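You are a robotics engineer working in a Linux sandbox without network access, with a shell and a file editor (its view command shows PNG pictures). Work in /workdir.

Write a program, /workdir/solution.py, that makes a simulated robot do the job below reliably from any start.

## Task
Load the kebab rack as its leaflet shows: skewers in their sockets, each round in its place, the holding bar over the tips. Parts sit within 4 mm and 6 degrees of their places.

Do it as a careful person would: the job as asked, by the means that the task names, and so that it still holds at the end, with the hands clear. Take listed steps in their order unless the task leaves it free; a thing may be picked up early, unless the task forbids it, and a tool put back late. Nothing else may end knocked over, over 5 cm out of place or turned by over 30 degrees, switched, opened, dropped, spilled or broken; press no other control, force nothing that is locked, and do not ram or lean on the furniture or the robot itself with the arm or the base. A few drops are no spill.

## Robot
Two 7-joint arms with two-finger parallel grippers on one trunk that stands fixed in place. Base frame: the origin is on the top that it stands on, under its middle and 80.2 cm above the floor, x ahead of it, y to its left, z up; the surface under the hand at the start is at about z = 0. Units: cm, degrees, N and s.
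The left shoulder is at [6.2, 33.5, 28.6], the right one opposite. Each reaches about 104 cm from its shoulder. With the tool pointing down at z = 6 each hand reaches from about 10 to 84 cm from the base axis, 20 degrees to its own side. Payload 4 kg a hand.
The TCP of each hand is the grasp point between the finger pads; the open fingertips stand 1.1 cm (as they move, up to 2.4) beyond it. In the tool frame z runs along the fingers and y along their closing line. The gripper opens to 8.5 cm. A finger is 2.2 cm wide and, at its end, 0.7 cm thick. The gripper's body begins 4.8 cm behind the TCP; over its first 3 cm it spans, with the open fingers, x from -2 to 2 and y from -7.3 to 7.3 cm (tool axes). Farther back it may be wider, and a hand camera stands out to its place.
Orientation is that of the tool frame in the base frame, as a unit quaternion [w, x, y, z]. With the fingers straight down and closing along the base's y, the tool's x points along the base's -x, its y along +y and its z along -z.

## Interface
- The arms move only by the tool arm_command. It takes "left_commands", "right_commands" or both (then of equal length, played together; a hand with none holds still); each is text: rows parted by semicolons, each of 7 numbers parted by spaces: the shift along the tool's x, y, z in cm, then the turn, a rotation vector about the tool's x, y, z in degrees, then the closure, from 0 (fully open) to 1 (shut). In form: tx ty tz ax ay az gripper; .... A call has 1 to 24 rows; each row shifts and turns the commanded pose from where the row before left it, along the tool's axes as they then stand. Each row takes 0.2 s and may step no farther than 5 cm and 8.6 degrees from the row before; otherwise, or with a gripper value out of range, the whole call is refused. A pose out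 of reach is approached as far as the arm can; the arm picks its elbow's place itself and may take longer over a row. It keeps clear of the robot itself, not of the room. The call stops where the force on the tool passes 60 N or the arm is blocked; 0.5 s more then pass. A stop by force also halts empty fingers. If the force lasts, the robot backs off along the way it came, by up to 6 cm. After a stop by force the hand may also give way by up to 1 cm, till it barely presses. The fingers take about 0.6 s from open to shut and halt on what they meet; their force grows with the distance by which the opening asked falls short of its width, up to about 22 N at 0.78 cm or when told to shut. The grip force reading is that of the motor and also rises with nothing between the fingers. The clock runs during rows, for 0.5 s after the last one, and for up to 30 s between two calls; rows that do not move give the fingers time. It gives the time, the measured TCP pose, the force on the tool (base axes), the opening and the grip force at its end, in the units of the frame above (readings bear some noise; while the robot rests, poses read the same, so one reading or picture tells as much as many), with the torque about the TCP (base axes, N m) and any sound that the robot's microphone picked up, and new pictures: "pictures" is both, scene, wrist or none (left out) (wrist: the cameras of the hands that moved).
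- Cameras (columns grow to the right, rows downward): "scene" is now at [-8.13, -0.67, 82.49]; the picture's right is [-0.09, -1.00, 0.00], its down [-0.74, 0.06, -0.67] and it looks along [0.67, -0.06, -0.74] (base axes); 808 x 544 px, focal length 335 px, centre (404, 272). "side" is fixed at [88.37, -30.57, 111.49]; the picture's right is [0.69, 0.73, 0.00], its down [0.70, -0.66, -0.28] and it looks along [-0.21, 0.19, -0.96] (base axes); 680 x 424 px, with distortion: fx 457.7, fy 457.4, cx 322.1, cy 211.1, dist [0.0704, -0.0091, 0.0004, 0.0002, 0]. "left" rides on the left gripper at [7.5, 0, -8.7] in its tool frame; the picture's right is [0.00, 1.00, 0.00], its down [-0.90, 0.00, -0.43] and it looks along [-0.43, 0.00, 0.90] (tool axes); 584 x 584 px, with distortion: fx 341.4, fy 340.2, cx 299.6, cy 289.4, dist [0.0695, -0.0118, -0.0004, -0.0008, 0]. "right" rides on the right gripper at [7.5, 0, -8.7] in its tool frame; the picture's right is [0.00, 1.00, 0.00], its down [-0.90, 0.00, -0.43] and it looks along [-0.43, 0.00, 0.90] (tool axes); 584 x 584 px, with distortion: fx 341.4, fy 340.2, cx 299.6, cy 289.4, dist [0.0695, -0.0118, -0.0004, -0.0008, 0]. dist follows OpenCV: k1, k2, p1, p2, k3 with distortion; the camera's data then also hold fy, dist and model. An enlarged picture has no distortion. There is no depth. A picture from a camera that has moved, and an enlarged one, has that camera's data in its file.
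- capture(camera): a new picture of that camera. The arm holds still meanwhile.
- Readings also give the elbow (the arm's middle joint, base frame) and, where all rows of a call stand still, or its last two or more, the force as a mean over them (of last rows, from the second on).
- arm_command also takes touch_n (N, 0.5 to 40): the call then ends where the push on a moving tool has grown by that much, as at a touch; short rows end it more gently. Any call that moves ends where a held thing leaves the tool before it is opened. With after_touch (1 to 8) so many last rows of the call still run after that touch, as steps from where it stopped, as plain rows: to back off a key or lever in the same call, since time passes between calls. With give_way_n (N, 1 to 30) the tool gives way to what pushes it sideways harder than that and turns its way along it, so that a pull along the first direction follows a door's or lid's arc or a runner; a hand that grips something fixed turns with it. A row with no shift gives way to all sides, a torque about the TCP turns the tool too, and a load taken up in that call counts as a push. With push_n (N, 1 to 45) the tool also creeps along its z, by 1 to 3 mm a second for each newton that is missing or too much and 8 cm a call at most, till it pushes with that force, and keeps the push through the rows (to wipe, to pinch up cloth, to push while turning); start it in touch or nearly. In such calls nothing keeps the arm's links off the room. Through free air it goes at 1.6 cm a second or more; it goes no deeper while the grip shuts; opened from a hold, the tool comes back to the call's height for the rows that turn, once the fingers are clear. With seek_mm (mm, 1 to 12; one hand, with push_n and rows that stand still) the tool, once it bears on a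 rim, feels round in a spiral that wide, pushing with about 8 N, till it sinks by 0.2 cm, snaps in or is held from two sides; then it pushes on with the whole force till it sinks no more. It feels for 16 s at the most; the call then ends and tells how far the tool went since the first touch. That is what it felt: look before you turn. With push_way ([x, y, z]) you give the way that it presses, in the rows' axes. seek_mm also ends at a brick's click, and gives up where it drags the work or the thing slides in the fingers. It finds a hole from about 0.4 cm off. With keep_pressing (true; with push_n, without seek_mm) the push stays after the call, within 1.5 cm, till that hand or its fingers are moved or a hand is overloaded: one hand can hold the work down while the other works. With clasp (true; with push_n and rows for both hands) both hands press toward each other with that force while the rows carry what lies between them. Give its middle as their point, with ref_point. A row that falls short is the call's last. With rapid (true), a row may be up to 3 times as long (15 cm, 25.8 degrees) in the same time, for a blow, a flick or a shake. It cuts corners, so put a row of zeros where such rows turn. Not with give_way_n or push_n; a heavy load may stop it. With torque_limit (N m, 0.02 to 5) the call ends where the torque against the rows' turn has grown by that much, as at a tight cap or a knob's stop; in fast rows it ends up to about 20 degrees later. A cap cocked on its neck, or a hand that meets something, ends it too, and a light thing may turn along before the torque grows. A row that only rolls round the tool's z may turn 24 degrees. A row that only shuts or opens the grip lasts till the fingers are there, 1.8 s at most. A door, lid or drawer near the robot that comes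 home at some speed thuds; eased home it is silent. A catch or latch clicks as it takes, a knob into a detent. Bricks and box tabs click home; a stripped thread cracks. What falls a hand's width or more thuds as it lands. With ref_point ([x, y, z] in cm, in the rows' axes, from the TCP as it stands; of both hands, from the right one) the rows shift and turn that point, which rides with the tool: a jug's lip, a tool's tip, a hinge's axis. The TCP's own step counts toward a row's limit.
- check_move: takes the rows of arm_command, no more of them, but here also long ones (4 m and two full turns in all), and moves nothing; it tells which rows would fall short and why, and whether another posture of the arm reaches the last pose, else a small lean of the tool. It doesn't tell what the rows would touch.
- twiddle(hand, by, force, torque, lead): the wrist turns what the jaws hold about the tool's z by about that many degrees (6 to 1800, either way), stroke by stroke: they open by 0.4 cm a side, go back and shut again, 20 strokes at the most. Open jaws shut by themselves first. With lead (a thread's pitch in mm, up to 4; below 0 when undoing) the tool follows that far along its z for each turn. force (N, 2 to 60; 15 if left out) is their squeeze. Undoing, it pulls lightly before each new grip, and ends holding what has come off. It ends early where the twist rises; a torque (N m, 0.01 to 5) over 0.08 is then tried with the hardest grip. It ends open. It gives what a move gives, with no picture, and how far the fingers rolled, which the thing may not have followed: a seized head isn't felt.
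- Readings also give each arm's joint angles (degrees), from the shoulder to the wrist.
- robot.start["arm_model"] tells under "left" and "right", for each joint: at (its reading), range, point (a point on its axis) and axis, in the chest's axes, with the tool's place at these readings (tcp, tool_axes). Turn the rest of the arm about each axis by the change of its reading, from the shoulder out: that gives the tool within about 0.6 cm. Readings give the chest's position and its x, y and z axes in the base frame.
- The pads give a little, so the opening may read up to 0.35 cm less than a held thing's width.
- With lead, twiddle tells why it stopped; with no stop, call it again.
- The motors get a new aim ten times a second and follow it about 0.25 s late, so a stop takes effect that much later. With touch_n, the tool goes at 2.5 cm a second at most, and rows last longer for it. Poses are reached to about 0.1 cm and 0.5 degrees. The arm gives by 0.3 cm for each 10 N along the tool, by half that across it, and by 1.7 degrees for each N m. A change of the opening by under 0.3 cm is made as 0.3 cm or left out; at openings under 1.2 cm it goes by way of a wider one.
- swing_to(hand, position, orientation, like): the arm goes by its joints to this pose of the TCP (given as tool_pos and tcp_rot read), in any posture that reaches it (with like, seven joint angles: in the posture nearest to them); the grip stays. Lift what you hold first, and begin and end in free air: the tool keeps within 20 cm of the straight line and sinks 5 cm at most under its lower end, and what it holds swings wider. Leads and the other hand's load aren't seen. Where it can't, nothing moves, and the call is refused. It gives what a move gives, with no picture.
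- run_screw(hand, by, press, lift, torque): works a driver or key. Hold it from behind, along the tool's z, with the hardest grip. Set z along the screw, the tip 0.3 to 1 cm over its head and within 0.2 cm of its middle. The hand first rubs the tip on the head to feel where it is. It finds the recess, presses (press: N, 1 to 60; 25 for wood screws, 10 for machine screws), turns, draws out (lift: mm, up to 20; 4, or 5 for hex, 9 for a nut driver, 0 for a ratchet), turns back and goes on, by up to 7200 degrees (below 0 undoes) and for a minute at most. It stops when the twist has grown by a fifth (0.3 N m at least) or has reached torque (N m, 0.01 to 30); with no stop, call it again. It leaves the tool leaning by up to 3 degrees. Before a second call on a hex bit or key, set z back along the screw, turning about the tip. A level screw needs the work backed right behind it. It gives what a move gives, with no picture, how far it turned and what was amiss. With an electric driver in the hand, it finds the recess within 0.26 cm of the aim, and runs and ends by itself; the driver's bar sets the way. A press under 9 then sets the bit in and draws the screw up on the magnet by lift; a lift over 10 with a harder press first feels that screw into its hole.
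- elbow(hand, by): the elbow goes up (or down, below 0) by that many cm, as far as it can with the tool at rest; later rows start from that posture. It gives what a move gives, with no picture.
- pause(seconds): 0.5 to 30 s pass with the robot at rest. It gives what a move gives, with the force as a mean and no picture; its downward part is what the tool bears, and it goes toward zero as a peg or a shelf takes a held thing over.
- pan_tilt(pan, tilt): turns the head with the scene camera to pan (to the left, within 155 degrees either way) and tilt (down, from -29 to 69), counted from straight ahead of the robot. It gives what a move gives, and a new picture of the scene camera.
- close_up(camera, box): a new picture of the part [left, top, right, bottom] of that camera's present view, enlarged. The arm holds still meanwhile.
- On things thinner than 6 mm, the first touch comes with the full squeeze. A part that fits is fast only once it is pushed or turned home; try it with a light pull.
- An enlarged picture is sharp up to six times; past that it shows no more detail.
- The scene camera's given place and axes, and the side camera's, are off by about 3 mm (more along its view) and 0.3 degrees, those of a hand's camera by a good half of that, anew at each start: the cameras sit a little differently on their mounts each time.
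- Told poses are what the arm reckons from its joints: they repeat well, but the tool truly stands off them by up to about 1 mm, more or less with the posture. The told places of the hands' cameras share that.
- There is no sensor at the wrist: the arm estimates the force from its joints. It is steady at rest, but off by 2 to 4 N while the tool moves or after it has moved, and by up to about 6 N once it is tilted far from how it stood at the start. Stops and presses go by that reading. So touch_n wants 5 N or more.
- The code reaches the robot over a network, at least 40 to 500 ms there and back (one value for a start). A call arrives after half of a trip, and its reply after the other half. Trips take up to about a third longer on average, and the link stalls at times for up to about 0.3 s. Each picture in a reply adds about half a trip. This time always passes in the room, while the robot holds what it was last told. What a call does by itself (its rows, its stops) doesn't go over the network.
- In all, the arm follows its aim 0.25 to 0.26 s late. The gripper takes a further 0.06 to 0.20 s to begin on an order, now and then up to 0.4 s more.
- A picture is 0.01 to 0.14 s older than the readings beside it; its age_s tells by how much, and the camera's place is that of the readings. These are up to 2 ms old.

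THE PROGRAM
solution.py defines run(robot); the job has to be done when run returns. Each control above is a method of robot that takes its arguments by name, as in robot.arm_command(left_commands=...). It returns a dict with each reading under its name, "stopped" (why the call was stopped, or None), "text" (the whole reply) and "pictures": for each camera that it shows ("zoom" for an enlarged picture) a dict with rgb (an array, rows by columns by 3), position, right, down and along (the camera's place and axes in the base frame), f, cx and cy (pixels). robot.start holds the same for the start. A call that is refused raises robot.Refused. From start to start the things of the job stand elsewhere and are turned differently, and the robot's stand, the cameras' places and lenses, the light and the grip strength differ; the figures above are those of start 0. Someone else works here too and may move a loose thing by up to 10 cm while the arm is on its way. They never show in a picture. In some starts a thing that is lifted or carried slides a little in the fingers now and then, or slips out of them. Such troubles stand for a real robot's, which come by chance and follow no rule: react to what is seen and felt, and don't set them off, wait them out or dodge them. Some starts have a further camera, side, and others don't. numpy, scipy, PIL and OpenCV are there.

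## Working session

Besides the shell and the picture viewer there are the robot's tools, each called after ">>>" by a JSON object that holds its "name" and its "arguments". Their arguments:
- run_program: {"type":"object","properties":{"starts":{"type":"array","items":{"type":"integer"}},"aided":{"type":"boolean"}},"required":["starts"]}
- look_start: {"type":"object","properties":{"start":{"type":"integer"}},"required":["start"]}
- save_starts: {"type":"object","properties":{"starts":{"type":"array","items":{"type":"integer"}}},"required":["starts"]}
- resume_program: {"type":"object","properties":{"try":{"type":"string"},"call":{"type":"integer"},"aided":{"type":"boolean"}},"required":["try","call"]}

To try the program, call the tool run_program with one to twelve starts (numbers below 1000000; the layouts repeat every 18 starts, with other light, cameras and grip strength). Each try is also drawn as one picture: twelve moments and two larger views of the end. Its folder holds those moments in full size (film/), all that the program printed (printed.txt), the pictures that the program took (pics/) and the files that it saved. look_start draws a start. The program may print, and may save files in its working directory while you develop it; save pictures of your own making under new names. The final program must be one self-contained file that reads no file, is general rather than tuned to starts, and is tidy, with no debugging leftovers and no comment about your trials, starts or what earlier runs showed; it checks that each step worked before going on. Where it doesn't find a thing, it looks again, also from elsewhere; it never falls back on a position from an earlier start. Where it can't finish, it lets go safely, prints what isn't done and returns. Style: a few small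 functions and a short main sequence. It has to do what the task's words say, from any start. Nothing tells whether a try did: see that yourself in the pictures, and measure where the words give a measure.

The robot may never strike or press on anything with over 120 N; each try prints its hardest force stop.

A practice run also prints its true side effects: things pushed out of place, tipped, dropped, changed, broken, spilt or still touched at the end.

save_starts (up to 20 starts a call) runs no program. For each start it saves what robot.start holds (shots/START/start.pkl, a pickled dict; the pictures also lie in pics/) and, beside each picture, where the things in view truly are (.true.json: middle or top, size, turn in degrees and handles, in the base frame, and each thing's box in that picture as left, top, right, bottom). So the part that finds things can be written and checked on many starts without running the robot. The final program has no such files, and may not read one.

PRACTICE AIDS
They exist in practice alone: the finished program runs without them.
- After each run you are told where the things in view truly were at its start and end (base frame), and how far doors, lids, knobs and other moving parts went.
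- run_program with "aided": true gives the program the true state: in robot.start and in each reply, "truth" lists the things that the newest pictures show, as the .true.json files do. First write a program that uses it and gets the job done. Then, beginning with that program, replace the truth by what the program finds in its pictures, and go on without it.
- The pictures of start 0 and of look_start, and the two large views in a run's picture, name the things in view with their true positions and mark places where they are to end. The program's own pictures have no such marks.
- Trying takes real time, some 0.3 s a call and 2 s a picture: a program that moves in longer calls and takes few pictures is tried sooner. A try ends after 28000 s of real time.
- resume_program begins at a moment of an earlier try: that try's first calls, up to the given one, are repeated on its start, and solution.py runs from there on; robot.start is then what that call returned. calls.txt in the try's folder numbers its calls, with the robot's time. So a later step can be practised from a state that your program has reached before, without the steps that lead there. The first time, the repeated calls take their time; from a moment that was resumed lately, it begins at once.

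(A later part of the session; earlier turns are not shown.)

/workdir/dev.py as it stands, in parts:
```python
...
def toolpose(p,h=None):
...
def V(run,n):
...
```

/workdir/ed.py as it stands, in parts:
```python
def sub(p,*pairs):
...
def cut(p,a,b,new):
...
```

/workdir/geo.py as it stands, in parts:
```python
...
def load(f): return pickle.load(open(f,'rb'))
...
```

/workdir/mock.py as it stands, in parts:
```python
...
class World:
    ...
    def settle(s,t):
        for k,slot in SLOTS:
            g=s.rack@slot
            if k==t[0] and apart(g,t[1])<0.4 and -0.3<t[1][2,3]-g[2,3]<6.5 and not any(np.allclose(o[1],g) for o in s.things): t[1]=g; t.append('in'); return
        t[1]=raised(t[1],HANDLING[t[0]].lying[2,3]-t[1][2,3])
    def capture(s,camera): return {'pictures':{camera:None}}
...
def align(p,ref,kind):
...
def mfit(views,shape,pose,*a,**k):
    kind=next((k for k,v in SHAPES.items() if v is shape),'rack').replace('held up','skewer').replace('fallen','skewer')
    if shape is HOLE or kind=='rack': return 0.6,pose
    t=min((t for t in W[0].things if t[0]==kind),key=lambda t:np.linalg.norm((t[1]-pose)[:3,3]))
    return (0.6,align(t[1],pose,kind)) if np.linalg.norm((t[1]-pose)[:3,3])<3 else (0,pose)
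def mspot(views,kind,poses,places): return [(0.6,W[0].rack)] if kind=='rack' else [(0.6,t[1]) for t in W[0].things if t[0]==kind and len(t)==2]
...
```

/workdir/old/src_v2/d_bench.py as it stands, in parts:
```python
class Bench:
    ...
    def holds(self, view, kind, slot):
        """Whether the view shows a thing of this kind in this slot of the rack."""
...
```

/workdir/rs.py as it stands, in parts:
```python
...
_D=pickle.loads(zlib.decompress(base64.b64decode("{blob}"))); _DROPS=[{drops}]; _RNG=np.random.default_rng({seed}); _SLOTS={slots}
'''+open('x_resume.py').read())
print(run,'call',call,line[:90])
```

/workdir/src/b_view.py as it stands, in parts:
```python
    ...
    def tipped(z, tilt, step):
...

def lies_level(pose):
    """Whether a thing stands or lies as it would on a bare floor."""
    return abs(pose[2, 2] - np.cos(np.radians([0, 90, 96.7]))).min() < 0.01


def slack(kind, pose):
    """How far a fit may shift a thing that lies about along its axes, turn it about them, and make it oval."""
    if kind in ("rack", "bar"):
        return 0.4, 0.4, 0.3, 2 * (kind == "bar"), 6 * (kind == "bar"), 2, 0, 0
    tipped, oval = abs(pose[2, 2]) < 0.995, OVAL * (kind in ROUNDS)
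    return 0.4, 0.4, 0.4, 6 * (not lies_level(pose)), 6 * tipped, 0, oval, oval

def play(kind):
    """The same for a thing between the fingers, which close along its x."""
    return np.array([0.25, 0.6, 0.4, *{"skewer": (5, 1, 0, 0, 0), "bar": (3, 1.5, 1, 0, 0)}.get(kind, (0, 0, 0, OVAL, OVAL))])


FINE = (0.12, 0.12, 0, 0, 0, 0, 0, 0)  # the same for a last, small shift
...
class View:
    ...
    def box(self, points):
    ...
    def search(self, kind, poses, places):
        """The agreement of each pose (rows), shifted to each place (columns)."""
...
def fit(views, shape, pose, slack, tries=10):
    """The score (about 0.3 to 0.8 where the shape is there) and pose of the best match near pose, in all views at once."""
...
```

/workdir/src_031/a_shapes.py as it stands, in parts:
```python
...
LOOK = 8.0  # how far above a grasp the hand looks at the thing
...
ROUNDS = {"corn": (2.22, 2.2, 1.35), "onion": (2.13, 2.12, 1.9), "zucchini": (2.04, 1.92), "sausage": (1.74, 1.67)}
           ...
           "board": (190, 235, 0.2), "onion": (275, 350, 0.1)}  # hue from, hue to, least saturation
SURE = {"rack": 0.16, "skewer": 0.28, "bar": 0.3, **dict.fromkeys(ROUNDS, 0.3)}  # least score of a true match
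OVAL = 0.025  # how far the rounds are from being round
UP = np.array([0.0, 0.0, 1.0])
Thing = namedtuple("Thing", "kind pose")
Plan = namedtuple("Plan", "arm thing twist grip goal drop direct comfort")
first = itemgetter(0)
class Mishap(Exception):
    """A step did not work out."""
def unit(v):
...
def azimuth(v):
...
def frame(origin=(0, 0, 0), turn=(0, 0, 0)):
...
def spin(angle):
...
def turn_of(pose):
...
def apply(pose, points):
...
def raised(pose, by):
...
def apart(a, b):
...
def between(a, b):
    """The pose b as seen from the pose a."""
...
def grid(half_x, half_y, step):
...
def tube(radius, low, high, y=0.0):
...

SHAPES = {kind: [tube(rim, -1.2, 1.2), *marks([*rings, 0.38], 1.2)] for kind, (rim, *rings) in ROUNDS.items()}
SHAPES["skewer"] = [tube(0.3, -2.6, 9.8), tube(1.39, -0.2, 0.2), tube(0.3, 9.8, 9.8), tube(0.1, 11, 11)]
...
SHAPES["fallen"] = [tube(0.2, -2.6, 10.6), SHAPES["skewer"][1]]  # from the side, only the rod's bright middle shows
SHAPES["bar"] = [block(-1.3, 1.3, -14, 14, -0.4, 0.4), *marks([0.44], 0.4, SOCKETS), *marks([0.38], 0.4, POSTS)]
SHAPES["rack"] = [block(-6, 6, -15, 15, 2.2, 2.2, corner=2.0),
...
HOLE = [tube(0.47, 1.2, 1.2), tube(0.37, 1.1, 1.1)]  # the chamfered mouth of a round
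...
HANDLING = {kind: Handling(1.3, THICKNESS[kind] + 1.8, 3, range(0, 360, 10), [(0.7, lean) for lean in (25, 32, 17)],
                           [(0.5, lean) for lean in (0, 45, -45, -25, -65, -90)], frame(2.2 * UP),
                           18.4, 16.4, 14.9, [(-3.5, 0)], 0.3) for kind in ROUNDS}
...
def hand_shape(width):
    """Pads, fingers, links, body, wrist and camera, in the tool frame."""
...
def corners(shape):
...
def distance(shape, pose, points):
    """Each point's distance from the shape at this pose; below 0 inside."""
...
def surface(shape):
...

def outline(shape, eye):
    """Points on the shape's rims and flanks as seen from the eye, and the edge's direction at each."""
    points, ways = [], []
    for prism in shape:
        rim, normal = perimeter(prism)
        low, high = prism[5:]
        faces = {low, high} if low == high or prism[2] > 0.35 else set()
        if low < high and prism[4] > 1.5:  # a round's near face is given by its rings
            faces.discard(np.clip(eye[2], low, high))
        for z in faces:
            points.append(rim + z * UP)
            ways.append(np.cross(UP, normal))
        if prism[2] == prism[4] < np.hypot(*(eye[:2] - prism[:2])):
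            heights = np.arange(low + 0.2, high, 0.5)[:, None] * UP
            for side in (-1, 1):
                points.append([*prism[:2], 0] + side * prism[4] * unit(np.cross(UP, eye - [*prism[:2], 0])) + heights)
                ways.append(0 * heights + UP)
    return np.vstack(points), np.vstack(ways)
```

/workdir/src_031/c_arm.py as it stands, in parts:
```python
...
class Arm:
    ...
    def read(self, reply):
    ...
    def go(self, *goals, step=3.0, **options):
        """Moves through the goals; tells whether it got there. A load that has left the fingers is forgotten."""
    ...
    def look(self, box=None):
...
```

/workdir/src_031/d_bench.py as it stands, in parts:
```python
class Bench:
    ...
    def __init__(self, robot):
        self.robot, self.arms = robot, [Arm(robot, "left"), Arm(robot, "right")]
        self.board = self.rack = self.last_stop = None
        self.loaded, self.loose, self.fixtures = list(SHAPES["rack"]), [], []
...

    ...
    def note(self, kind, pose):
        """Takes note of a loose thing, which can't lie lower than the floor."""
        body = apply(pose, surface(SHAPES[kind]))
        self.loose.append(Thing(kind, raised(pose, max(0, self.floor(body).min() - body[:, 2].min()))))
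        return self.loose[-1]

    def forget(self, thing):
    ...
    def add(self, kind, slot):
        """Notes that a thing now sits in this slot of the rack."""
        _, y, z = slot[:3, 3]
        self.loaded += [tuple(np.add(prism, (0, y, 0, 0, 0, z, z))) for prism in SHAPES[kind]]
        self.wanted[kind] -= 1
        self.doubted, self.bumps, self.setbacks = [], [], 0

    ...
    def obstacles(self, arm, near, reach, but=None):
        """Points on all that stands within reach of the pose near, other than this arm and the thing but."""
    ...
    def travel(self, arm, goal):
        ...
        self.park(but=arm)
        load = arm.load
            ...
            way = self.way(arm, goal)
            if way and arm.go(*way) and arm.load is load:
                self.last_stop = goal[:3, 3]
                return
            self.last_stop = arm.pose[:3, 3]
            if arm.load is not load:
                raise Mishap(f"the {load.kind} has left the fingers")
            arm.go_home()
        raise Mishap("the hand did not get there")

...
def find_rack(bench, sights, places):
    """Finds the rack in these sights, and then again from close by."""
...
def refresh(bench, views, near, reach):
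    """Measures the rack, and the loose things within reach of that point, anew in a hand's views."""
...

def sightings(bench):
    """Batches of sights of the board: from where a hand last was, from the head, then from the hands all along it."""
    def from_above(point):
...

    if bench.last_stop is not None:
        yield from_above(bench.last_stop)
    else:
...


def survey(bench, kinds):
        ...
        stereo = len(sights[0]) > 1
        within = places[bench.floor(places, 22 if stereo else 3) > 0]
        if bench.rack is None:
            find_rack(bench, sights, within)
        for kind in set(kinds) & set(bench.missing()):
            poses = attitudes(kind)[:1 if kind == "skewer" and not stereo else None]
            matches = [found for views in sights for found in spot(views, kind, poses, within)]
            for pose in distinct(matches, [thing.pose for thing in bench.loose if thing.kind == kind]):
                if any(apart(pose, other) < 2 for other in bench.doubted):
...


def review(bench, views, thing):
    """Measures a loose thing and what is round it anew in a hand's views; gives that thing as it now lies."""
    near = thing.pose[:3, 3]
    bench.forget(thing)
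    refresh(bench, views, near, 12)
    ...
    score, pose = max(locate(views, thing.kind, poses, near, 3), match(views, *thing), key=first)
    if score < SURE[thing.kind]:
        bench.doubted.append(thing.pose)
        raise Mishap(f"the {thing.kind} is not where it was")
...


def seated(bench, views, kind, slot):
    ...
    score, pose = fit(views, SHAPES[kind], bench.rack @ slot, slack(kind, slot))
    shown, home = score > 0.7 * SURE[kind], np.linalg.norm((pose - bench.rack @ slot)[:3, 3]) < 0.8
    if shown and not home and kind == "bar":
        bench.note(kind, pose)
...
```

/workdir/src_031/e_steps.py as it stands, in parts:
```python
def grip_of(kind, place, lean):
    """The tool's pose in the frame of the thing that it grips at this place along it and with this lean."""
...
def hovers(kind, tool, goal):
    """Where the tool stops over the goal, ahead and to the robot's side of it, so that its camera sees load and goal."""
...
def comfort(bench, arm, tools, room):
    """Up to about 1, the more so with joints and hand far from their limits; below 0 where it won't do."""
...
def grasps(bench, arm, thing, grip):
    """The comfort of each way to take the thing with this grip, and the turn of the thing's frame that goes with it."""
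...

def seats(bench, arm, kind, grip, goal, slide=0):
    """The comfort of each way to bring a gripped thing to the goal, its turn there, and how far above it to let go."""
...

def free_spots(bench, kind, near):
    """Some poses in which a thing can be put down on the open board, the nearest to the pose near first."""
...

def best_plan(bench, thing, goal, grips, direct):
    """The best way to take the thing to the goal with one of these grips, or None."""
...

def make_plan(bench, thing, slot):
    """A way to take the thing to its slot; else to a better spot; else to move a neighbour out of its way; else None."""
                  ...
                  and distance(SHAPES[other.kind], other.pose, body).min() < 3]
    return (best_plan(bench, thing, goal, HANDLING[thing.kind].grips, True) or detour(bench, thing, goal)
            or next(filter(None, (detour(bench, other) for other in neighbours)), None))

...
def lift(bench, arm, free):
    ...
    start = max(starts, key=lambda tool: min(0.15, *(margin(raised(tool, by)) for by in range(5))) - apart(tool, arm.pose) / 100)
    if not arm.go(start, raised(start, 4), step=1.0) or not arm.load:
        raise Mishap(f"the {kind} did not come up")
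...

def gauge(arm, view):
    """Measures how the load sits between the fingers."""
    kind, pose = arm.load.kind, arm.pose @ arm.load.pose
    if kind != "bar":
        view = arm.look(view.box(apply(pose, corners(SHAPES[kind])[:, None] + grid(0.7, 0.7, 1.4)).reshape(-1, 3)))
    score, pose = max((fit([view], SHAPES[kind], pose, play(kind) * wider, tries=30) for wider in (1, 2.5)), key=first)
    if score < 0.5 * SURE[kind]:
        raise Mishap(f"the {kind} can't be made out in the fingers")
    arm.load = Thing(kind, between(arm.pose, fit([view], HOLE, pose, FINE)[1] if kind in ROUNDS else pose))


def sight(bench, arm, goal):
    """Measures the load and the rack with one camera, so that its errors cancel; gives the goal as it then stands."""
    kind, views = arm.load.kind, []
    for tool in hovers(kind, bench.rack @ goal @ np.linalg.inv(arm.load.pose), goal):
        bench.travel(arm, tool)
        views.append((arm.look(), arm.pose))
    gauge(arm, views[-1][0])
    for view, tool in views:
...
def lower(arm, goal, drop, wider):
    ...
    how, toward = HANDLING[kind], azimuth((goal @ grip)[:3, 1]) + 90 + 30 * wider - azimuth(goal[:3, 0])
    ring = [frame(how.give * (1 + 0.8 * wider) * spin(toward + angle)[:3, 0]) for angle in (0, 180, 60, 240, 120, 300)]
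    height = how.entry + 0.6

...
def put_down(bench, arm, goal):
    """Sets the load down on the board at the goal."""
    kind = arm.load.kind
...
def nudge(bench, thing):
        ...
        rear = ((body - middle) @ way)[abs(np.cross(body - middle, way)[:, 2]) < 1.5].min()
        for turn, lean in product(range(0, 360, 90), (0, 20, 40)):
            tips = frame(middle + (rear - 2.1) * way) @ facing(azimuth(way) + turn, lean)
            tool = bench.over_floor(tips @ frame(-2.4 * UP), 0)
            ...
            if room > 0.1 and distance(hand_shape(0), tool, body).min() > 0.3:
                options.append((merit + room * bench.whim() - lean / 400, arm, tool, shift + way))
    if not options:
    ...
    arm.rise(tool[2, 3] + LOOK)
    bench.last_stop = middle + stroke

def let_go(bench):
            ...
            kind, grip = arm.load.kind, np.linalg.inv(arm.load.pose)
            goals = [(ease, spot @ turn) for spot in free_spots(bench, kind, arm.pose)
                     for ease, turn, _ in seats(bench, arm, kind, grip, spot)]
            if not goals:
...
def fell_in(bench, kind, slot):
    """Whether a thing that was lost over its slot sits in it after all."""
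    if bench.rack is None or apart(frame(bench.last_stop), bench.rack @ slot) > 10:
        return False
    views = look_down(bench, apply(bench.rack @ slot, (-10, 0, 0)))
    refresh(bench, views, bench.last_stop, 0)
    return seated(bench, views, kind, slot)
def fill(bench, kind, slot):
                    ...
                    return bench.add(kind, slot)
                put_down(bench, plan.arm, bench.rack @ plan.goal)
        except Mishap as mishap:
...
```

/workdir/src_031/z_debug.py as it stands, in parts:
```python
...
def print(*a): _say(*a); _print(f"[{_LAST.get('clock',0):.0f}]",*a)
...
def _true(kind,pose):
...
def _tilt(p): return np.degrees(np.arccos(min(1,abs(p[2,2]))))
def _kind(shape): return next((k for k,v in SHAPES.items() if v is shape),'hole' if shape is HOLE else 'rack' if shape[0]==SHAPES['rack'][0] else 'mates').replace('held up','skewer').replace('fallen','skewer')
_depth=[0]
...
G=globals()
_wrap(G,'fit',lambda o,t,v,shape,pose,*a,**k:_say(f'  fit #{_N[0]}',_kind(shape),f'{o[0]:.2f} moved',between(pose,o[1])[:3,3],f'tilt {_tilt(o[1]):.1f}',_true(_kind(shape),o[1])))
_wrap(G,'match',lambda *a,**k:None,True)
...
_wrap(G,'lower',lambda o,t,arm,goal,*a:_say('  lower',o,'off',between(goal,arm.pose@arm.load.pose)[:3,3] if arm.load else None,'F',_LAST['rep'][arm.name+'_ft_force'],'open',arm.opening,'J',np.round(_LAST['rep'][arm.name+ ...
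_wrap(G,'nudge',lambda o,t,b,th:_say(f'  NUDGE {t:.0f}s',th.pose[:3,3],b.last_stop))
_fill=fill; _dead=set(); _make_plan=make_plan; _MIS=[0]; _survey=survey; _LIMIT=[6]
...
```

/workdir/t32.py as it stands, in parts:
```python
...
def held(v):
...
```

```bash
cd /workdir && cat > t40.py <<'E'
"""held rounds: is the tilt measurable?"""
from t32 import *
import sys
def moved(shape,o): return [tuple(np.add(p,(o[0],o[1],0,0,0,o[2],o[2]))) for p in shape]
C=[]
for run in sorted(glob.glob('runs/031_*')):
    run=run[5:]; last=None
    for l in open(f'runs/{run}/log.txt'):
        m=re.search(r'PLAN \d+s (\w+).* lean (\d+)',l)
        if m: kind,lean=m[1],int(m[2])
        m=re.search(r'fit #(\d+) hole',l)
        if m: C.append((run,int(m[1]),lean))
for run,n,lean in C[int(sys.argv[1])::2]:
    v=V(run,n); T=toolpose(v.camera); h=held(v)
    if not h: continue
    k,t=h; tt=min(t['tilt'],180-t['tilt'])
    pose=T@np.linalg.inv(grip_of(k,0.7,np.degrees(np.arcsin(T[2,0])))); out=[]
    for name,sl in (('flat',[0.25,0.6,0.4,0,0,0,OVAL,OVAL]),('tilt',[0.25,0.4,0.5,8,0,0,OVAL,OVAL])):
        s,p=fit([v],SHAPES[k],pose,np.array(sl),tries=30); r=between(pose,p)
        out.append(f"{name} {s:.2f} {(p[:3,3]-t['centre']).round(1)} t{turn_of(r)[0]:.0f} |")
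    print(f't{tt:02d}',run[9:],n,k[:3],apply(np.linalg.inv(pose),t['centre']).round(1),*out,flush=True)
E
export OMP_NUM_THREADS=1; (python t40.py 0 > v/a.txt & python t40.py 1 > v/b.txt; wait); cat v/a.txt v/b.txt | sort | sed 's/  */ /g'
```

```text
t00 173 30 cor [ 0. 0. -0.1] flat 0.41 [-0. -0.1 -0.1] t0 | tilt 0.41 [-0. -0.1 -0.1] t0 |
t00 173 36 oni [ 0. 0.3 -0.2] flat 0.63 [ 0. -0.1 0. ] t-0 | tilt 0.64 [ 0. -0.1 -0. ] t-1 |
t00 173 48 sau [-0. -0. -0.8] flat 0.46 [ 0. -0. 0.7] t0 | tilt 0.40 [0. 0. 0.7] t-2 |
t00 173 54 cor [-0. 0.1 -0.2] flat 0.45 [ 0. -0.1 -0.1] t-0 | tilt 0.47 [ 0. -0.1 -0.1] t-1 |
t00 173 60 sau [-0. 0. -0.7] flat 0.51 [0.1 0. 0.7] t0 | tilt 0.59 [0.1 0.2 0.6] t-7 |
t00 173 66 zuc [-0. 0. -0.7] flat 0.66 [0. 0.1 0.5] t0 | tilt 0.77 [0. 0.2 0.4] t-4 |
t00 173 78 oni [-0. 0.2 -0.3] flat 0.63 [-0. -0.1 0.1] t0 | tilt 0.62 [-0. -0.1 0.1] t0 |
t00 175 36 oni [-0.1 0.2 -0.3] flat 0.57 [-0.1 -0.1 0.1] t-0 | tilt 0.60 [-0.1 -0.1 0.1] t-0 |
t00 175 42 zuc [-0. 0.2 -0.4] flat 0.59 [ 0.1 -0.3 0. ] t-0 | tilt 0.68 [ 0.1 -0.4 -0.1] t-8 |
t00 175 48 sau [-0.1 0.1 -0.3] flat 0.38 [-0.1 -0.1 0.3] t0 | tilt 0.47 [-0.1 -0.1 0.5] t-5 |
t00 175 54 cor [ 0. 0.1 -0.3] flat 0.33 [-0.1 -0. 0.1] t0 | tilt 0.33 [-0.1 -0. 0.1] t0 |
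t00 175 71 zuc [-0.1 -0. -0.3] flat 0.60 [-0.1 -0. -0. ] t0 | tilt 0.73 [-0.2 -0. -0.1] t-4 |
t00 175 77 sau [-0.1 0.1 -0.3] flat 0.46 [-0.1 -0.1 0.2] t-0 | tilt 0.42 [-0.3 -0. 0.3] t-12 |
t00 175 83 oni [ 0. 0.4 -0.2] flat 0.66 [ 0. -0.3 0. ] t0 | tilt 0.64 [ 0. -0.3 0. ] t0 |
t00 176 30 cor [ 0.1 0.1 -0.7] flat 0.41 [-0.2 -0. 0.4] t0 | tilt 0.42 [-0.2 -0. 0.3] t0 |
t00 176 36 oni [ 0.1 0.1 -0.3] flat 0.60 [-0.2 0. 0.4] t-0 | tilt 0.64 [-0.2 -0. 0.3] t-5 |
t00 176 49 zuc [ 0.1 0. -0.8] flat 0.68 [-0.2 0. 0.3] t0 | tilt 0.74 [-0.2 -0.1 0.2] t-4 |
t00 176 55 sau [ 0. 0.1 -0.5] flat 0.36 [-0.2 0.1 0.7] t-0 | tilt 0.40 [-0.2 0.1 0.8] t-5 |
t00 176 61 cor [ 0. 0.1 -0.5] flat 0.43 [-0.2 0. 0.3] t0 | tilt 0.43 [-0.2 0. 0.3] t-0 |
t00 176 67 sau [ 0. 0. -0.5] flat 0.48 [-0.2 0.1 0.4] t0 | tilt 0.48 [-0.2 0.1 0.4] t0 |
t00 176 79 sau [ 0.1 0.2 -0.3] flat 0.44 [-0.2 -0. 0.6] t-0 | tilt 0.46 [-0.2 -0. 0.7] t-2 |
t00 176 85 oni [ 0.1 -0.1 -0.7] flat 0.64 [-0.2 0. 0.4] t0 | tilt 0.64 [-0.2 0. 0.4] t0 |
t00 182 30 cor [ 0.1 0.2 -0.2] flat 0.47 [-0.3 -0.1 -0. ] t-0 | tilt 0.47 [-0.3 -0.1 -0. ] t-0 |
t00 182 41 oni [-0. -0. -0.3] flat 0.61 [-0.2 -0.2 0.1] t-0 | tilt 0.63 [-0.2 -0.2 0.1] t-1 |
t00 182 47 zuc [0. 0. 0.] flat 0.62 [ 0. 0. -0.5] t-0 | tilt 0.75 [ 0. 0.1 -0.5] t-4 |
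t00 182 53 sau [ 0.1 0.1 -0. ] flat 0.49 [-0. 0.1 -0.3] t-0 | tilt 0.49 [ 0. 0.2 -0.3] t-6 |
t00 182 59 cor [ 0. 0.1 -0. ] flat 0.35 [ 0. 0.1 -0.4] t-0 | tilt 0.34 [ 0. 0.1 -0.4] t-0 |
t00 182 65 sau [-0. 0.2 -0.1] flat 0.34 [-0.2 -0.2 -0. ] t-0 | tilt 0.38 [-0.2 -0.2 0.3] t-1 |
t00 182 71 zuc [ 0.1 0.2 -0.2] flat 0.64 [-0.3 -0.2 0. ] t0 | tilt 0.71 [-0.3 -0.4 -0.2] t-8 |
t00 182 77 sau [ 0.1 -0. -0.2] flat 0.47 [-0.3 -0.1 0.3] t-0 | tilt 0.45 [-0.3 -0.1 0.2] t-3 |
t00 183 102 sau [-0.1 0.1 -0.2] flat 0.48 [-0. -0.3 0.2] t-0 | tilt 0.53 [-0. -0.4 0. ] t-5 |
t00 183 108 oni [ 0. 0.2 -0.4] flat 0.62 [-0.1 -0.3 0.1] t-0 | tilt 0.61 [-0.1 -0.3 0.1] t-0 |
t00 183 30 cor [-0. 0.2 -0.1] flat 0.41 [-0. 0.3 -0.1] t-0 | tilt 0.41 [-0. 0.3 -0.1] t-0 |
t00 183 36 oni [ 0. 0.2 -0.1] flat 0.56 [-0. -0.3 0.1] t-0 | tilt 0.62 [-0. -0.3 0.1] t-1 |
t00 183 45 oni [ 0. 0.1 -0.2] flat 0.58 [0. 0.2 0. ] t-0 | tilt 0.59 [ 0. 0.2 -0. ] t-1 |
t00 183 62 zuc [-0. 0.2 -0.1] flat 0.60 [-0.1 0.2 -0.1] t-0 | tilt 0.71 [-0.1 0.3 -0.2] t-7 |
t00 183 73 sau [ 0. 0.1 -0.2] flat 0.42 [0. 0.2 0.1] t-0 | tilt 0.43 [-0. 0.4 0. ] t-12 |
t00 183 79 cor [-0. 0.2 -0.4] flat 0.34 [-0. 0.3 -0.1] t0 | tilt 0.34 [-0. 0.3 -0.1] t-0 |
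t00 183 85 sau [-0. 0.1 -0.3] flat 0.43 [-0.1 -0.2 0.2] t-0 | tilt 0.57 [-0. -0.3 0. ] t0 |
t00 186 122 oni [-0. 0.1 -0.5] flat 0.70 [-0. 0.1 0.2] t0 | tilt 0.72 [-0. 0.1 0.2] t0 |
t00 186 30 cor [-0. -0. -0.4] flat 0.49 [-0. 0.1 0.1] t0 | tilt 0.49 [-0. 0.1 0.1] t0 |
t00 186 50 oni [ 0. 0.1 -0. ] flat 0.56 [-0. 0. 0.2] t0 | tilt 0.57 [-0. 0. 0.2] t0 |
t00 186 58 zuc [-0. -0.2 -0.2] flat 0.61 [-0. 0. -0.1] t0 | tilt 0.64 [-0.1 -0.1 -0.2] t-4 |
t00 186 64 sau [-0. -0.2 -0.1] flat 0.34 [-0.1 -0. 0. ] t-0 | tilt 0.40 [-0.1 -0. 0.3] t-7 |
t00 186 76 sau [ 0. 0. -0.1] flat 0.43 [-0. 0. 0.1] t0 | tilt 0.42 [-0.1 -0.1 0. ] t-6 |
t00 186 82 zuc [ 0. 0. -0.3] flat 0.65 [-0. 0.1 0. ] t-0 | tilt 0.81 [-0. 0.2 -0. ] t-4 |
t00 187 103 oni [-0. -0.1 -0.1] flat 0.49 [-0.2 -0. 0.1] t0 | tilt 0.53 [-0.2 -0. 0.1] t1 |
t00 187 30 cor [-0.1 -0.1 -0.3] flat 0.33 [-0.1 0.1 0. ] t0 | tilt 0.33 [-0.1 0.1 0. ] t0 |
t00 187 45 oni [-0. 0.3 -0.5] flat 0.62 [ 0.3 -0.2 0.2] t-0 | tilt 0.61 [ 0.3 -0.2 0.2] t-0 |
t00 187 68 cor [-0. 0.3 -0.3] flat 0.36 [ 0.3 -0.2 0.1] t0 | tilt 0.34 [ 0.3 -0.2 0.1] t-0 |
t00 187 77 cor [ 0.1 0.3 -0.4] flat 0.34 [ 0.3 -0.2 0.1] t0 | tilt 0.34 [ 0.3 -0.2 0.1] t0 |
t00 187 83 sau [-0. 0.1 -0.2] flat 0.48 [-0.1 0.1 0.2] t-0 | tilt 0.41 [-0.1 0.1 0.5] t-9 |
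t00 187 89 zuc [-0. 0.3 -0.4] flat 0.58 [ 0.3 -0.4 0. ] t-0 | tilt 0.74 [ 0.3 -0.4 -0. ] t-4 |
t00 187 95 sau [ 0. 0.3 -0.2] flat 0.41 [ 0.2 -0.3 0.1] t-0 | tilt 0.47 [ 0.2 -0.4 0.1] t-3 |
t00 188 128 zuc [ 0. -0.1 -0.4] flat 0.63 [-0. -0. 0.1] t-0 | tilt 0.69 [-0.1 0.2 -0.1] t-7 |
t00 188 134 sau [-0. 0.2 0. ] flat 0.43 [ 0.2 -0. 0.1] t0 | tilt 0.44 [ 0.1 -0.1 -0.1] t-2 |
t00 188 57 cor [-0. 0.1 -0. ] flat 0.47 [ 0.2 -0.1 -0.1] t-0 | tilt 0.48 [ 0.2 -0.1 -0.1] t-0 |
t00 188 63 oni [ 0. -0. 0.] flat 0.55 [ 0.1 0. -0. ] t-0 | tilt 0.54 [ 0.1 0. -0. ] t-0 |
t00 188 69 zuc [-0. 0.1 -0.2] flat 0.61 [ 0.1 -0.1 -0.2] t-0 | tilt 0.68 [ 0.1 -0.2 -0.3] t-7 |
t00 188 89 sau [ 0.1 -0.1 -0.2] flat 0.54 [ 0.1 -0. -0.1] t-0 | tilt 0.56 [ 0.1 -0. -0.1] t1 |
t00 188 95 cor [ 0. -0. 0.] flat 0.45 [ 0.1 0. -0.2] t-0 | tilt 0.44 [ 0.1 0. -0.2] t-0 |
t01 175 30 cor [ 0. -0.1 -0.7] flat 0.42 [-0. -0. 0.4] t0 | tilt 0.45 [-0. -0. 0.3] t1 |
t01 182 35 cor [ 0. 0.2 -0.2] flat 0.40 [-0.2 -0.2 -0.1] t-0 | tilt 0.38 [-0.2 -0.2 -0.1] t-0 |
t01 187 36 oni [-0. 0.3 -0.1] flat 0.57 [ 0.3 -0.2 0.2] t-0 | tilt 0.61 [ 0.3 -0.3 0.1] t-1 |
t02 175 65 sau [-0. -0. -0.4] flat 0.40 [ 0.1 -0.2 0. ] t-0 | tilt 0.40 [ 0.1 -0.3 -0. ] t-6 |
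t02 187 62 sau [ 0. 0.1 -0.4] flat 0.35 [-0.2 -0. 0.2] t0 | tilt 0.40 [-0.2 -0. 0.2] t1 |
t06 183 96 zuc [-0.1 0.2 -0.3] flat 0.62 [-0.1 0.1 -0.1] t0 | tilt 0.34 [ 0.1 -0. 0.4] t10 |
t07 183 68 sau [-0. 0.3 -0.2] flat 0.51 [-0.1 -0.4 -0.1] t-0 | tilt 0.54 [-0.1 -0.7 -0.2] t-16 |
t07 186 70 cor [-0.1 0. -0.1] flat 0.41 [ 0.1 -0.1 -0.3] t0 | tilt 0.36 [ 0.1 -0. -0.2] t3 |
t08 173 42 zuc [ 0.1 0.3 -0.9] flat 0.68 [0.2 0.2 0.3] t0 | tilt 0.69 [0.2 0.2 0.3] t0 |
t08 183 91 zuc [-0.1 0.4 -0.1] flat 0.55 [ 0. -0.5 -0.3] t0 | tilt 0.58 [ 0. -0.9 -0.6] t-12 |
t08 186 88 sau [ 0.1 0. -0.2] flat 0.29 [-0.2 -0.1 -0. ] t-0 | tilt 0.37 [-0.2 -0.5 -0.1] t-20 |
t09 173 72 sau [ 0.1 0.3 -0.2] flat 0.31 [-0.2 -0.2 -0.1] t-0 | tilt 0.43 [-0.2 -0.5 -0.1] t-14 |
t09 182 83 oni [ 0.1 0.3 -0.4] flat 0.58 [-0.3 -0.2 0. ] t0 | tilt 0.53 [-0.3 -0.4 -0.1] t-10 |
t10 176 73 zuc [-0.1 0.2 -0.4] flat 0.61 [-0.3 0. -0.1] t0 | tilt 0.68 [-0.4 0.1 -0.3] t-5 |
t10 183 53 zuc [-0. 0.4 -0.3] flat 0.59 [ 0.1 -0.6 -0.4] t0 | tilt 0.62 [ 0.1 -0.7 -0.5] t-5 |
t13 187 51 zuc [ 0.1 0.3 -0.6] flat 0.49 [ 0.2 -0.4 -0.3] t-0 | tilt 0.54 [ 0.2 -0.4 -0.3] t-1 |
```

```bash
cd /workdir && sed -i 's/^    for name,sl in .*$/    for name,sl in (("flat",[0.25,0.6,0.4,0,0,0,OVAL,OVAL]),):/; s/(p\[:3,3\]-t\[.centre.\]).round(1)/apply(np.linalg.inv(fit([v],HOLE,p,FINE)[1]),t["centre"]).round(2)/' t40.py && sed -i 's/f"{name} {s:.2f} {apply(np.linalg.inv(fit(\[v\],HOLE,p,FINE)\[1\]),t\["centre"\]).round(2)} t{turn_of(r)\[0\]:.0f} |"/str(apply(np.linalg.inv(fit([v],HOLE,p,FINE)[1]),t["centre"]).round(2))/' t40.py && export OMP_NUM_THREADS=1; (python t40.py 0 > v/a.txt & python t40.py 1 > v/b.txt; wait); cat v/a.txt v/b.txt | sed 's/  */ /g; s/\[ /[/g' | sort -k2,2 -k1,1 | awk '{if($2!=l){printf "\n%s:",$2;l=$2}; printf " %s(%s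)",$1,$9}'; python -c "
from dev import *
print(grip_of('corn',0.7,25).round(2))"
```

```text
173: t00(0.15) t00(0.13) t00(-0.) t00(0.11) t00(0.) t00(0.07) t00(0.11) t08(0.25) t09(0.28)
175: t00(0.06) t00(0.27) t00(0.) t00(0.08) t00(0.08) t00(0.06) t00(0.26) t01(0.01) t02(0.23)
176: t00(0.02) t00(-0.1) t00(-0.01) t00(-0.07) t00(0.02) t00(-0.08) t00(0.02) t00(-0.03) t10(0.29)
182: t00(0.16) t00(0.11) t00(0.05) t00([-0.03) t00([0.01) t00(0.18) t00(0.19) t00(0.06) t01(0.19) t09(0.13)
183: t00(0.24) t00(0.32) t00(0.28) t00(0.28) t00(0.23) t00(0.21) t00(0.17) t00(0.27) t00(0.23) t06(0.18) t07(0.41) t08(0.56) t10(0.62)
186: t00(0.11) t00(0.04) t00([-0.03) t00(-0.) t00(-0.01) t00(-0.06) t00(0.13) t07(0.07) t08(0.14)
187: t00(0.) t00(0.08) t00(0.34) t00(0.35) t00(0.29) t00(0.06) t00(0.36) t00(0.29) t01(0.34) t02(0.17) t13(0.48)
188: t00(0.01) t00([-0.15) t00([-0.19) t00(0.04) t00(-0.01) t00(0.01) t00(0.04)[[ 0.    1.    0.   -0.  ]
 [ 0.91 -0.    0.42 -0.55]
 [ 0.42  0.   -0.91  1.88]
 [ 0.    0.    0.    1.  ]]
```

```bash
cd /workdir && python - <<'E'
from ed import *
sub('a_shapes.py',
('''SURE = {"rack": 0.16, "skewer": 0.28, "bar": 0.3, **dict.fromkeys(ROUNDS, 0.3)}  # least score of a true match''',
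 '''SURE = {**dict.fromkeys(ROUNDS, 0.3), "onion": 0.24, "skewer": 0.28, "bar": 0.3, "rack": 0.16}  # least score of a true match'''),
('''SHAPES = {kind: [tube(rim''','''def moved(shape, by):
    return [tuple(np.add(prism, (by[0], by[1], 0, 0, 0, by[2], by[2]))) for prism in shape]


SHAPES = {kind: [tube(rim'''),
('''SHAPES["bar"] =''','''SHAPES["gripped"] = [tube(0.3, -2.6, 5), SHAPES["skewer"][1], tube(0.26, 9.85, 10.1), tube(0.2, 10.2, 10.45),
                     tube(0.14, 10.55, 10.8), *SHAPES["skewer"][3:] * 3]  # the small tip counts thrice, as it tells the tilt
SHAPES["bar"] ='''),
('''def outline(shape, eye):''','''def bottom(kind, pose):
    return apply(pose, surface(SHAPES[kind]))[:, 2].min()


def outline(shape, eye):'''))
sub('b_view.py',
('''def lies_level(pose):
    """Whether a thing stands or lies as it would on a bare floor."""
    return abs(pose[2, 2] - np.cos(np.radians([0, 90, 96.7]))).min() < 0.01
''','''def lies_level(pose):
    """Whether a thing stands or lies as it would on a bare floor."""
    return abs(pose[2, 2] - np.cos(np.radians([0, 90, 96.7]))).min() < 0.01


def toppled(kind, pose):
    """The pose that a round or a skewer tips into on a bare floor."""
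    tilt = np.degrees(np.arccos(np.clip(pose[2, 2], -1, 1)))
    fall = min(np.array((0, 90, 180) if kind in ROUNDS else [96.7]) - tilt, key=abs)
    return pose @ frame(turn=fall * unit(np.cross(pose[2, :3], UP)))
'''),
('''    """The same for a thing between the fingers, which close along its x."""
    return np.array([0.25, 0.6, 0.4, *{"skewer": (5, 1, 0, 0, 0), "bar": (3, 1.5, 1, 0, 0)}.get(kind, (0, 0, 0, OVAL, OVAL))])
''','''    """The same for a thing between the fingers, which close along its x."""
    plays = {"skewer": (0.12, 0.14, 0.45, 3.5, 0.7, 0, 0, 0), "bar": (0.25, 0.5, 0.4, 3, 1.5, 1, 0, 0)}
    return np.array(plays.get(kind, (0.25, 0.5, 0.45, 0, 0, 0, OVAL, OVAL)))
'''))
sub('d_bench.py',
('self.board = self.rack = self.last_stop = None','self.board = self.rack = self.last_seen = None'),
('''        """Takes note of a loose thing, which can't lie lower than the floor."""
        body = apply(pose, surface(SHAPES[kind]))
        self.loose.append(Thing(kind, raised(pose, max(0, self.floor(body).min() - body[:, 2].min()))))
        return self.loose[-1]
''','''        """Takes note of a loose thing. It can't lie lower than the floor, and lies level on it where nothing props it."""
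        floor, room = self.floor(apply(pose, surface(SHAPES[kind]))), self.room(None, SHAPES[kind], pose)
        bare = (kind in ROUNDS or kind == "skewer" and pose[2, 2] < 0.8) and np.ptp(floor) == 0 and room > 0.5
        pose = toppled(kind, pose) if bare else pose
        sunk = floor.min() - bottom(kind, pose)
        self.loose.append(Thing(kind, raised(pose, sunk if bare else max(0, sunk))))
        return self.loose[-1]
'''.replace("self.room(None, SHAPES[kind], pose)","distance(SHAPES[kind], pose, self.obstacles(None, pose, 20))").replace("room > 0.5","np.all(room > 0.5)")),
('''        _, y, z = slot[:3, 3]
        self.loaded += [tuple(np.add(prism, (0, y, 0, 0, 0, z, z))) for prism in SHAPES[kind]]
''','''        self.loaded += moved(SHAPES[kind], slot[:3, 3])
'''),
('''            if way and arm.go(*way) and arm.load is load:
                self.last_stop = goal[:3, 3]
                return
            self.last_stop = arm.pose[:3, 3]
            if arm.load is not load:
                raise Mishap(f"the {load.kind} has left the fingers")
''','''            arrived = way and arm.go(*way)
            if load:
                self.last_seen = arm.pose[:3, 3]
            if arm.load is not load:
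                raise Mishap(f"the {load.kind} has left the fingers")
            if arrived:
                return
'''),
('''from where a hand last was, from the head, then from the hands all along it."""''','''where a thing was last seen, or from the head; then from the hands all along it."""'''),
('''    if bench.last_stop is not None:
        yield from_above(bench.last_stop)''','''    if bench.last_seen is not None:
        yield from_above(bench.last_seen)'''),
('''        within = places[bench.floor(places, 22 if stereo else 3) > 0]
        if bench.rack is None:
            find_rack(bench, sights, within)
''','''        on_board = places[bench.floor(places, 3) > 0]
        if bench.rack is None:
            find_rack(bench, sights, on_board)
'''),
('''            matches = [found for views in sights for found in spot(views, kind, poses, within)]
''','''            within = places if stereo and (kind in ROUNDS or bench.setbacks > 1) else on_board
            matches = [found for views in sights for found in spot(views, kind, poses, within)]
'''),
('''    near = thing.pose[:3, 3]
    bench.forget(thing)''','''    near = bench.last_seen = thing.pose[:3, 3]
    bench.forget(thing)'''),
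('''    if score < SURE[thing.kind]:
        bench.doubted''','''    if score < 0.8 * SURE[thing.kind]:
        bench.doubted'''),
('''    shown, home = score > 0.7 * SURE[kind], np.linalg.norm((pose - bench.rack @ slot)[:3, 3]) < 0.8
''','''    miss = (pose - bench.rack @ slot)[:3, 3] * (1, 1, 0.6 if kind in ROUNDS else 1)
    shown, home = score > 0.7 * SURE[kind], np.linalg.norm(miss) < 0.8
'''))
cut('e_steps.py','def seats(','def free_spots','''def seats(bench, arm, kind, grip, goal, direct):
    """The comfort of each way to bring a gripped thing to the goal, its turn there, and how far above it to let go.

    A round may slide down its skewer by itself, and what is only put down may be let go tipped.
    """
    how, points, slide = HANDLING[kind], bench.obstacles(arm, goal, 30), 6 * (direct and kind in ROUNDS)
    for angle, tip in product(how.angles, [0] if direct else (0, 40, -40)):
        turn = spin(angle) @ frame(turn=(tip, 0, 0))
        tool = goal @ turn @ grip
        if tool[2, 2] < -0.5 and abs(tool[2, 1]) < 0.1 and (sunk := bottom(kind, goal) - bottom(kind, goal @ turn)) < 1.5:
            ease_at = [tool, *hovers(kind, tool, goal), raised(tool, how.hover - goal[2, 3])]
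            for drop in sunk + np.arange(0, slide + 0.01, 0.4) if arm.ease(tool) > 0 else ():
                room = distance(hand_shape(how.width - 0.7), raised(tool, drop), points).min(initial=9)
                if room > 0.6:
                    yield comfort(bench, arm, ease_at, room + slide) * (1 - drop / 10 - abs(tip) / 120), turn, drop
                    break


''')
cut('e_steps.py','def best_plan(','def make_plan','''def holds(bench, thing, grips):
    """For each arm and grip that can take the thing: a bonus for the earlier grips and the nearer arm, and how it is taken."""
    for arm, (rank, hold) in product(bench.arms, enumerate(grips)):
        grip = grip_of(thing.kind, *hold)
        ease, twist = max(grasps(bench, arm, thing, grip), key=first, default=(0, None))
        if ease > 0:
            yield -0.3 * rank / len(grips) - apart(thing.pose, arm.home) / 150, Plan(arm, thing, twist, grip, ease)


def best_plan(bench, starts, goal, direct):
    """The best way to go on to the goal from one of these holds, or None."""
    options = [(min(plan.comfort, seat) + 0.3 * (plan.comfort + seat) + bonus,
                plan._replace(comfort=min(plan.comfort, seat), goal=between(bench.rack, goal) @ turn, drop=drop, direct=direct))
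               for bonus, plan in starts
               for seat, turn, drop in seats(bench, plan.arm, plan.thing.kind, plan.grip, goal, direct) if seat > 0]
    return max(options, key=first, default=(0, None))[1]


def direct_plan(bench, thing, goal):
    return best_plan(bench, holds(bench, thing, HANDLING[thing.kind].grips), goal, True)


def detour(bench, thing, goal=None):
    """A way to move the thing onto the open board, to a spot from where it can well be taken to the goal; or None."""
    how, options = HANDLING[thing.kind], [(0, None)]
    starts = list(holds(bench, thing, how.grips + how.odd_grips))
    for spot in free_spots(bench, thing.kind, thing.pose) if starts else ():
        plan = best_plan(bench, starts, spot, False)
        onward = plan and (plan if goal is None else direct_plan(bench, Thing(thing.kind, spot), goal))
        if onward:
            options.append((plan.comfort + onward.comfort, plan))
            if onward.comfort > 0.7 and len(options) > 4:
                break
    return max(options, key=first)[1]


''')
sub('a_shapes.py',('"arm thing twist grip goal drop direct comfort")','"arm thing twist grip comfort goal drop direct", defaults=(None, 0, False))'))
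cut('e_steps.py','def gauge(','def sight','''def gauge(arm, view):
    """Measures how the load sits between the fingers; it may have slid down and swung about the pads."""
    kind, wide = arm.load.kind, play(arm.load.kind) * (1, 3, 3, 3, 1, 1, 1, 1)
    pads = apply(np.linalg.inv(arm.load.pose), HANDLING[kind].pad * UP)
    shape, pose = moved(SHAPES["gripped" if kind == "skewer" else kind], -pads), arm.pose @ arm.load.pose @ frame(pads)
    score, slid = fit([view], shape, raised(pose, -wide[2]), wide, tries=60)
    if score > fit([view], shape, pose, play(kind), tries=30)[0] + 0.04:
        pose = slid
    if kind != "bar":
        view = arm.look(view.box(apply(pose, corners(shape)[:, None] + grid(0.7, 0.7, 1.4)).reshape(-1, 3)))
    score, pose = fit([view], shape, pose, play(kind), tries=30)
    if score < 0.5 * SURE[kind]:
        raise Mishap(f"the {kind} can't be made out in the fingers")
    pose = pose @ frame(-pads)
    arm.load = Thing(kind, between(arm.pose, fit([view], HOLE, pose, FINE)[1] if kind in ROUNDS else pose))


''')
sub('e_steps.py',
('''    return (best_plan(bench, thing, goal, HANDLING[thing.kind].grips, True) or detour(bench, thing, goal)
''','''    return (direct_plan(bench, thing, goal) or detour(bench, thing, goal)
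'''),
('raised(start, 4), step=1.0)','raised(start, LOOK), step=1.0)'),
('''    ring = [frame(how.give * (1 + 0.8 * wider) * spin(toward + angle)[:3, 0]) for angle in (0, 180, 60, 240, 120, 300)]
''','''    ring = [frame(how.give * (far + 0.8 * wider) * spin(toward + angle)[:3, 0])
            for far, angle in ((1, 180), (2, 180), (1, 0), (1, 240), (1, 120), (1, 60), (1, 300), (2, 0))]
'''),
('''    """Sets the load down on the board at the goal."""''','''    """Sets the load down on the board at the goal, and lets go."""'''),
('for turn, lean in product(range(0, 360, 90), (0, 20, 40)):','for turn, lean, high in product(range(0, 360, 90), (0, 20, 40, -25), (0, body[:, 2].max() - 1.6)):'),
('tips = frame(middle + (rear - 2.1) * way)','tips = frame(middle + (rear - 2.1) * way + high * UP)'),
('- lean / 400, arm','- abs(lean) / 400 - high / 20, arm'),
('bench.last_stop = middle + stroke','bench.last_seen = middle + stroke'),
('''            goals = [(ease, spot @ turn) for spot in free_spots(bench, kind, arm.pose)
                     for ease, turn, _ in seats(bench, arm, kind, grip, spot)]''','''            goals = [(ease, raised(spot @ turn, drop)) for spot in free_spots(bench, kind, arm.pose)
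                     for ease, turn, drop in seats(bench, arm, kind, grip, spot, False)]'''),
('apart(frame(bench.last_stop)','apart(frame(bench.last_seen)'),
('refresh(bench, views, bench.last_stop, 0)','refresh(bench, views, bench.last_seen, 0)'),
('put_down(bench, plan.arm, bench.rack @ plan.goal)','put_down(bench, plan.arm, raised(bench.rack @ plan.goal, plan.drop))'))
sub('z_debug.py',('b.last_stop','b.last_seen'),
("def _kind(shape): return next((k for k,v in SHAPES.items() if v is shape),'hole' if shape is HOLE else 'rack' if shape[0]==SHAPES['rack'][0] else 'mates').replace('held up','skewer').replace('fallen','skewer')",
 "def _kind(shape): return next((k for k,v in SHAPES.items() if len(v)==len(shape) and np.allclose(np.array(v)[:,2:5],np.array(shape)[:,2:5])),'hole' if shape is HOLE else 'rack' if shape[0]==SHAPES['rack'][0] else 'mates')\ndef _unmoved(shape,pose):\n    k=_kind(shape); return pose@frame(np.subtract(shape[0],SHAPES[k][0])[[0,1,5]]) if k in SHAPES else pose"),
("_true(_kind(shape),o[1])))","_true({'held up':'skewer','fallen':'skewer','gripped':'skewer'}.get(_kind(shape),_kind(shape)),_unmoved(shape,o[1]))))"))
import re
for f in ('mock.py','mock2.py','x_resume.py'):
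    s=open(f).read().replace('last_stop','last_seen'); open(f,'w').write(s)
s=open('mock.py').read()
s=s.replace("""    kind=next((k for k,v in SHAPES.items() if v is shape),'rack').replace('held up','skewer').replace('fallen','skewer')
    if shape is HOLE or kind=='rack': return 0.6,pose
""","""    kind=next((k for k,v in SHAPES.items() if len(v)==len(shape) and np.allclose(np.array(v)[:,2:5],np.array(shape)[:,2:5])),'rack')
    if shape is HOLE or kind=='rack': return 0.6,pose
    off=np.subtract(shape[0],SHAPES[kind][0])[[0,1,5]]; pose=pose@frame(off); kind={'held up':'skewer','fallen':'skewer','gripped':'skewer'}.get(kind,kind)
""").replace("return (0.6,align(t[1],pose,kind)) if np.linalg.norm((t[1]-pose)[:3,3])<3 else (0,pose)","return (0.6,align(t[1],pose,kind)@frame(-off)) if np.linalg.norm((t[1]-pose)[:3,3])<3 else (0,pose@frame(-off))")
s=s.replace("        t[1]=raised(t[1],HANDLING[t[0]].lying[2,3]-t[1][2,3])","        t[1]=t[1] if t[0]=='bar' else toppled(t[0],t[1]); t[1]=raised(t[1],HANDLING[t[0]].lying[2,3]-t[1][2,3])")
open('mock.py','w').write(s)
E
grep -n "last_stop" src/* ; ./mk.sh; export OMP_NUM_THREADS=1; python - <<'E'
from dev import *
for k,t in (('corn',20),('corn',70),('corn',160),('skewer',57),('skewer',100)):
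    p=spin(33)@frame((1,2,3),(t,0,0))@spin(77); q=toppled(k,p); print(k,t,np.degrees(np.arccos(q[2,2])),azimuth(p[:3,2]),azimuth(q[:3,2]))
print(toppled('corn',np.eye(4)))
E
python mock.py 0 13
```

```text
1265 solution.py
corn 20 8.537736462515939e-07 -57.00000000000001 122.69843149107605
corn 70 90.0 -57.00000000000001 -57.00000000000001
corn 160 179.99999879258172 -57.00000000000001 121.42249460709806
skewer 57 96.7 -57.00000000000001 -57.00000000000001
skewer 100 96.7 -57.0 -57.00000000000001
[[1. 0. 0. 0.]
 [0. 1. 0. 0.]
 [0. 0. 1. 0.]
 [0. 0. 0. 1.]]
The rack is loaded.
0 13 of 13 calls 202 rows 1401 65s
The rack is loaded.
13 13 of 13 calls 183 rows 1233 71s
```

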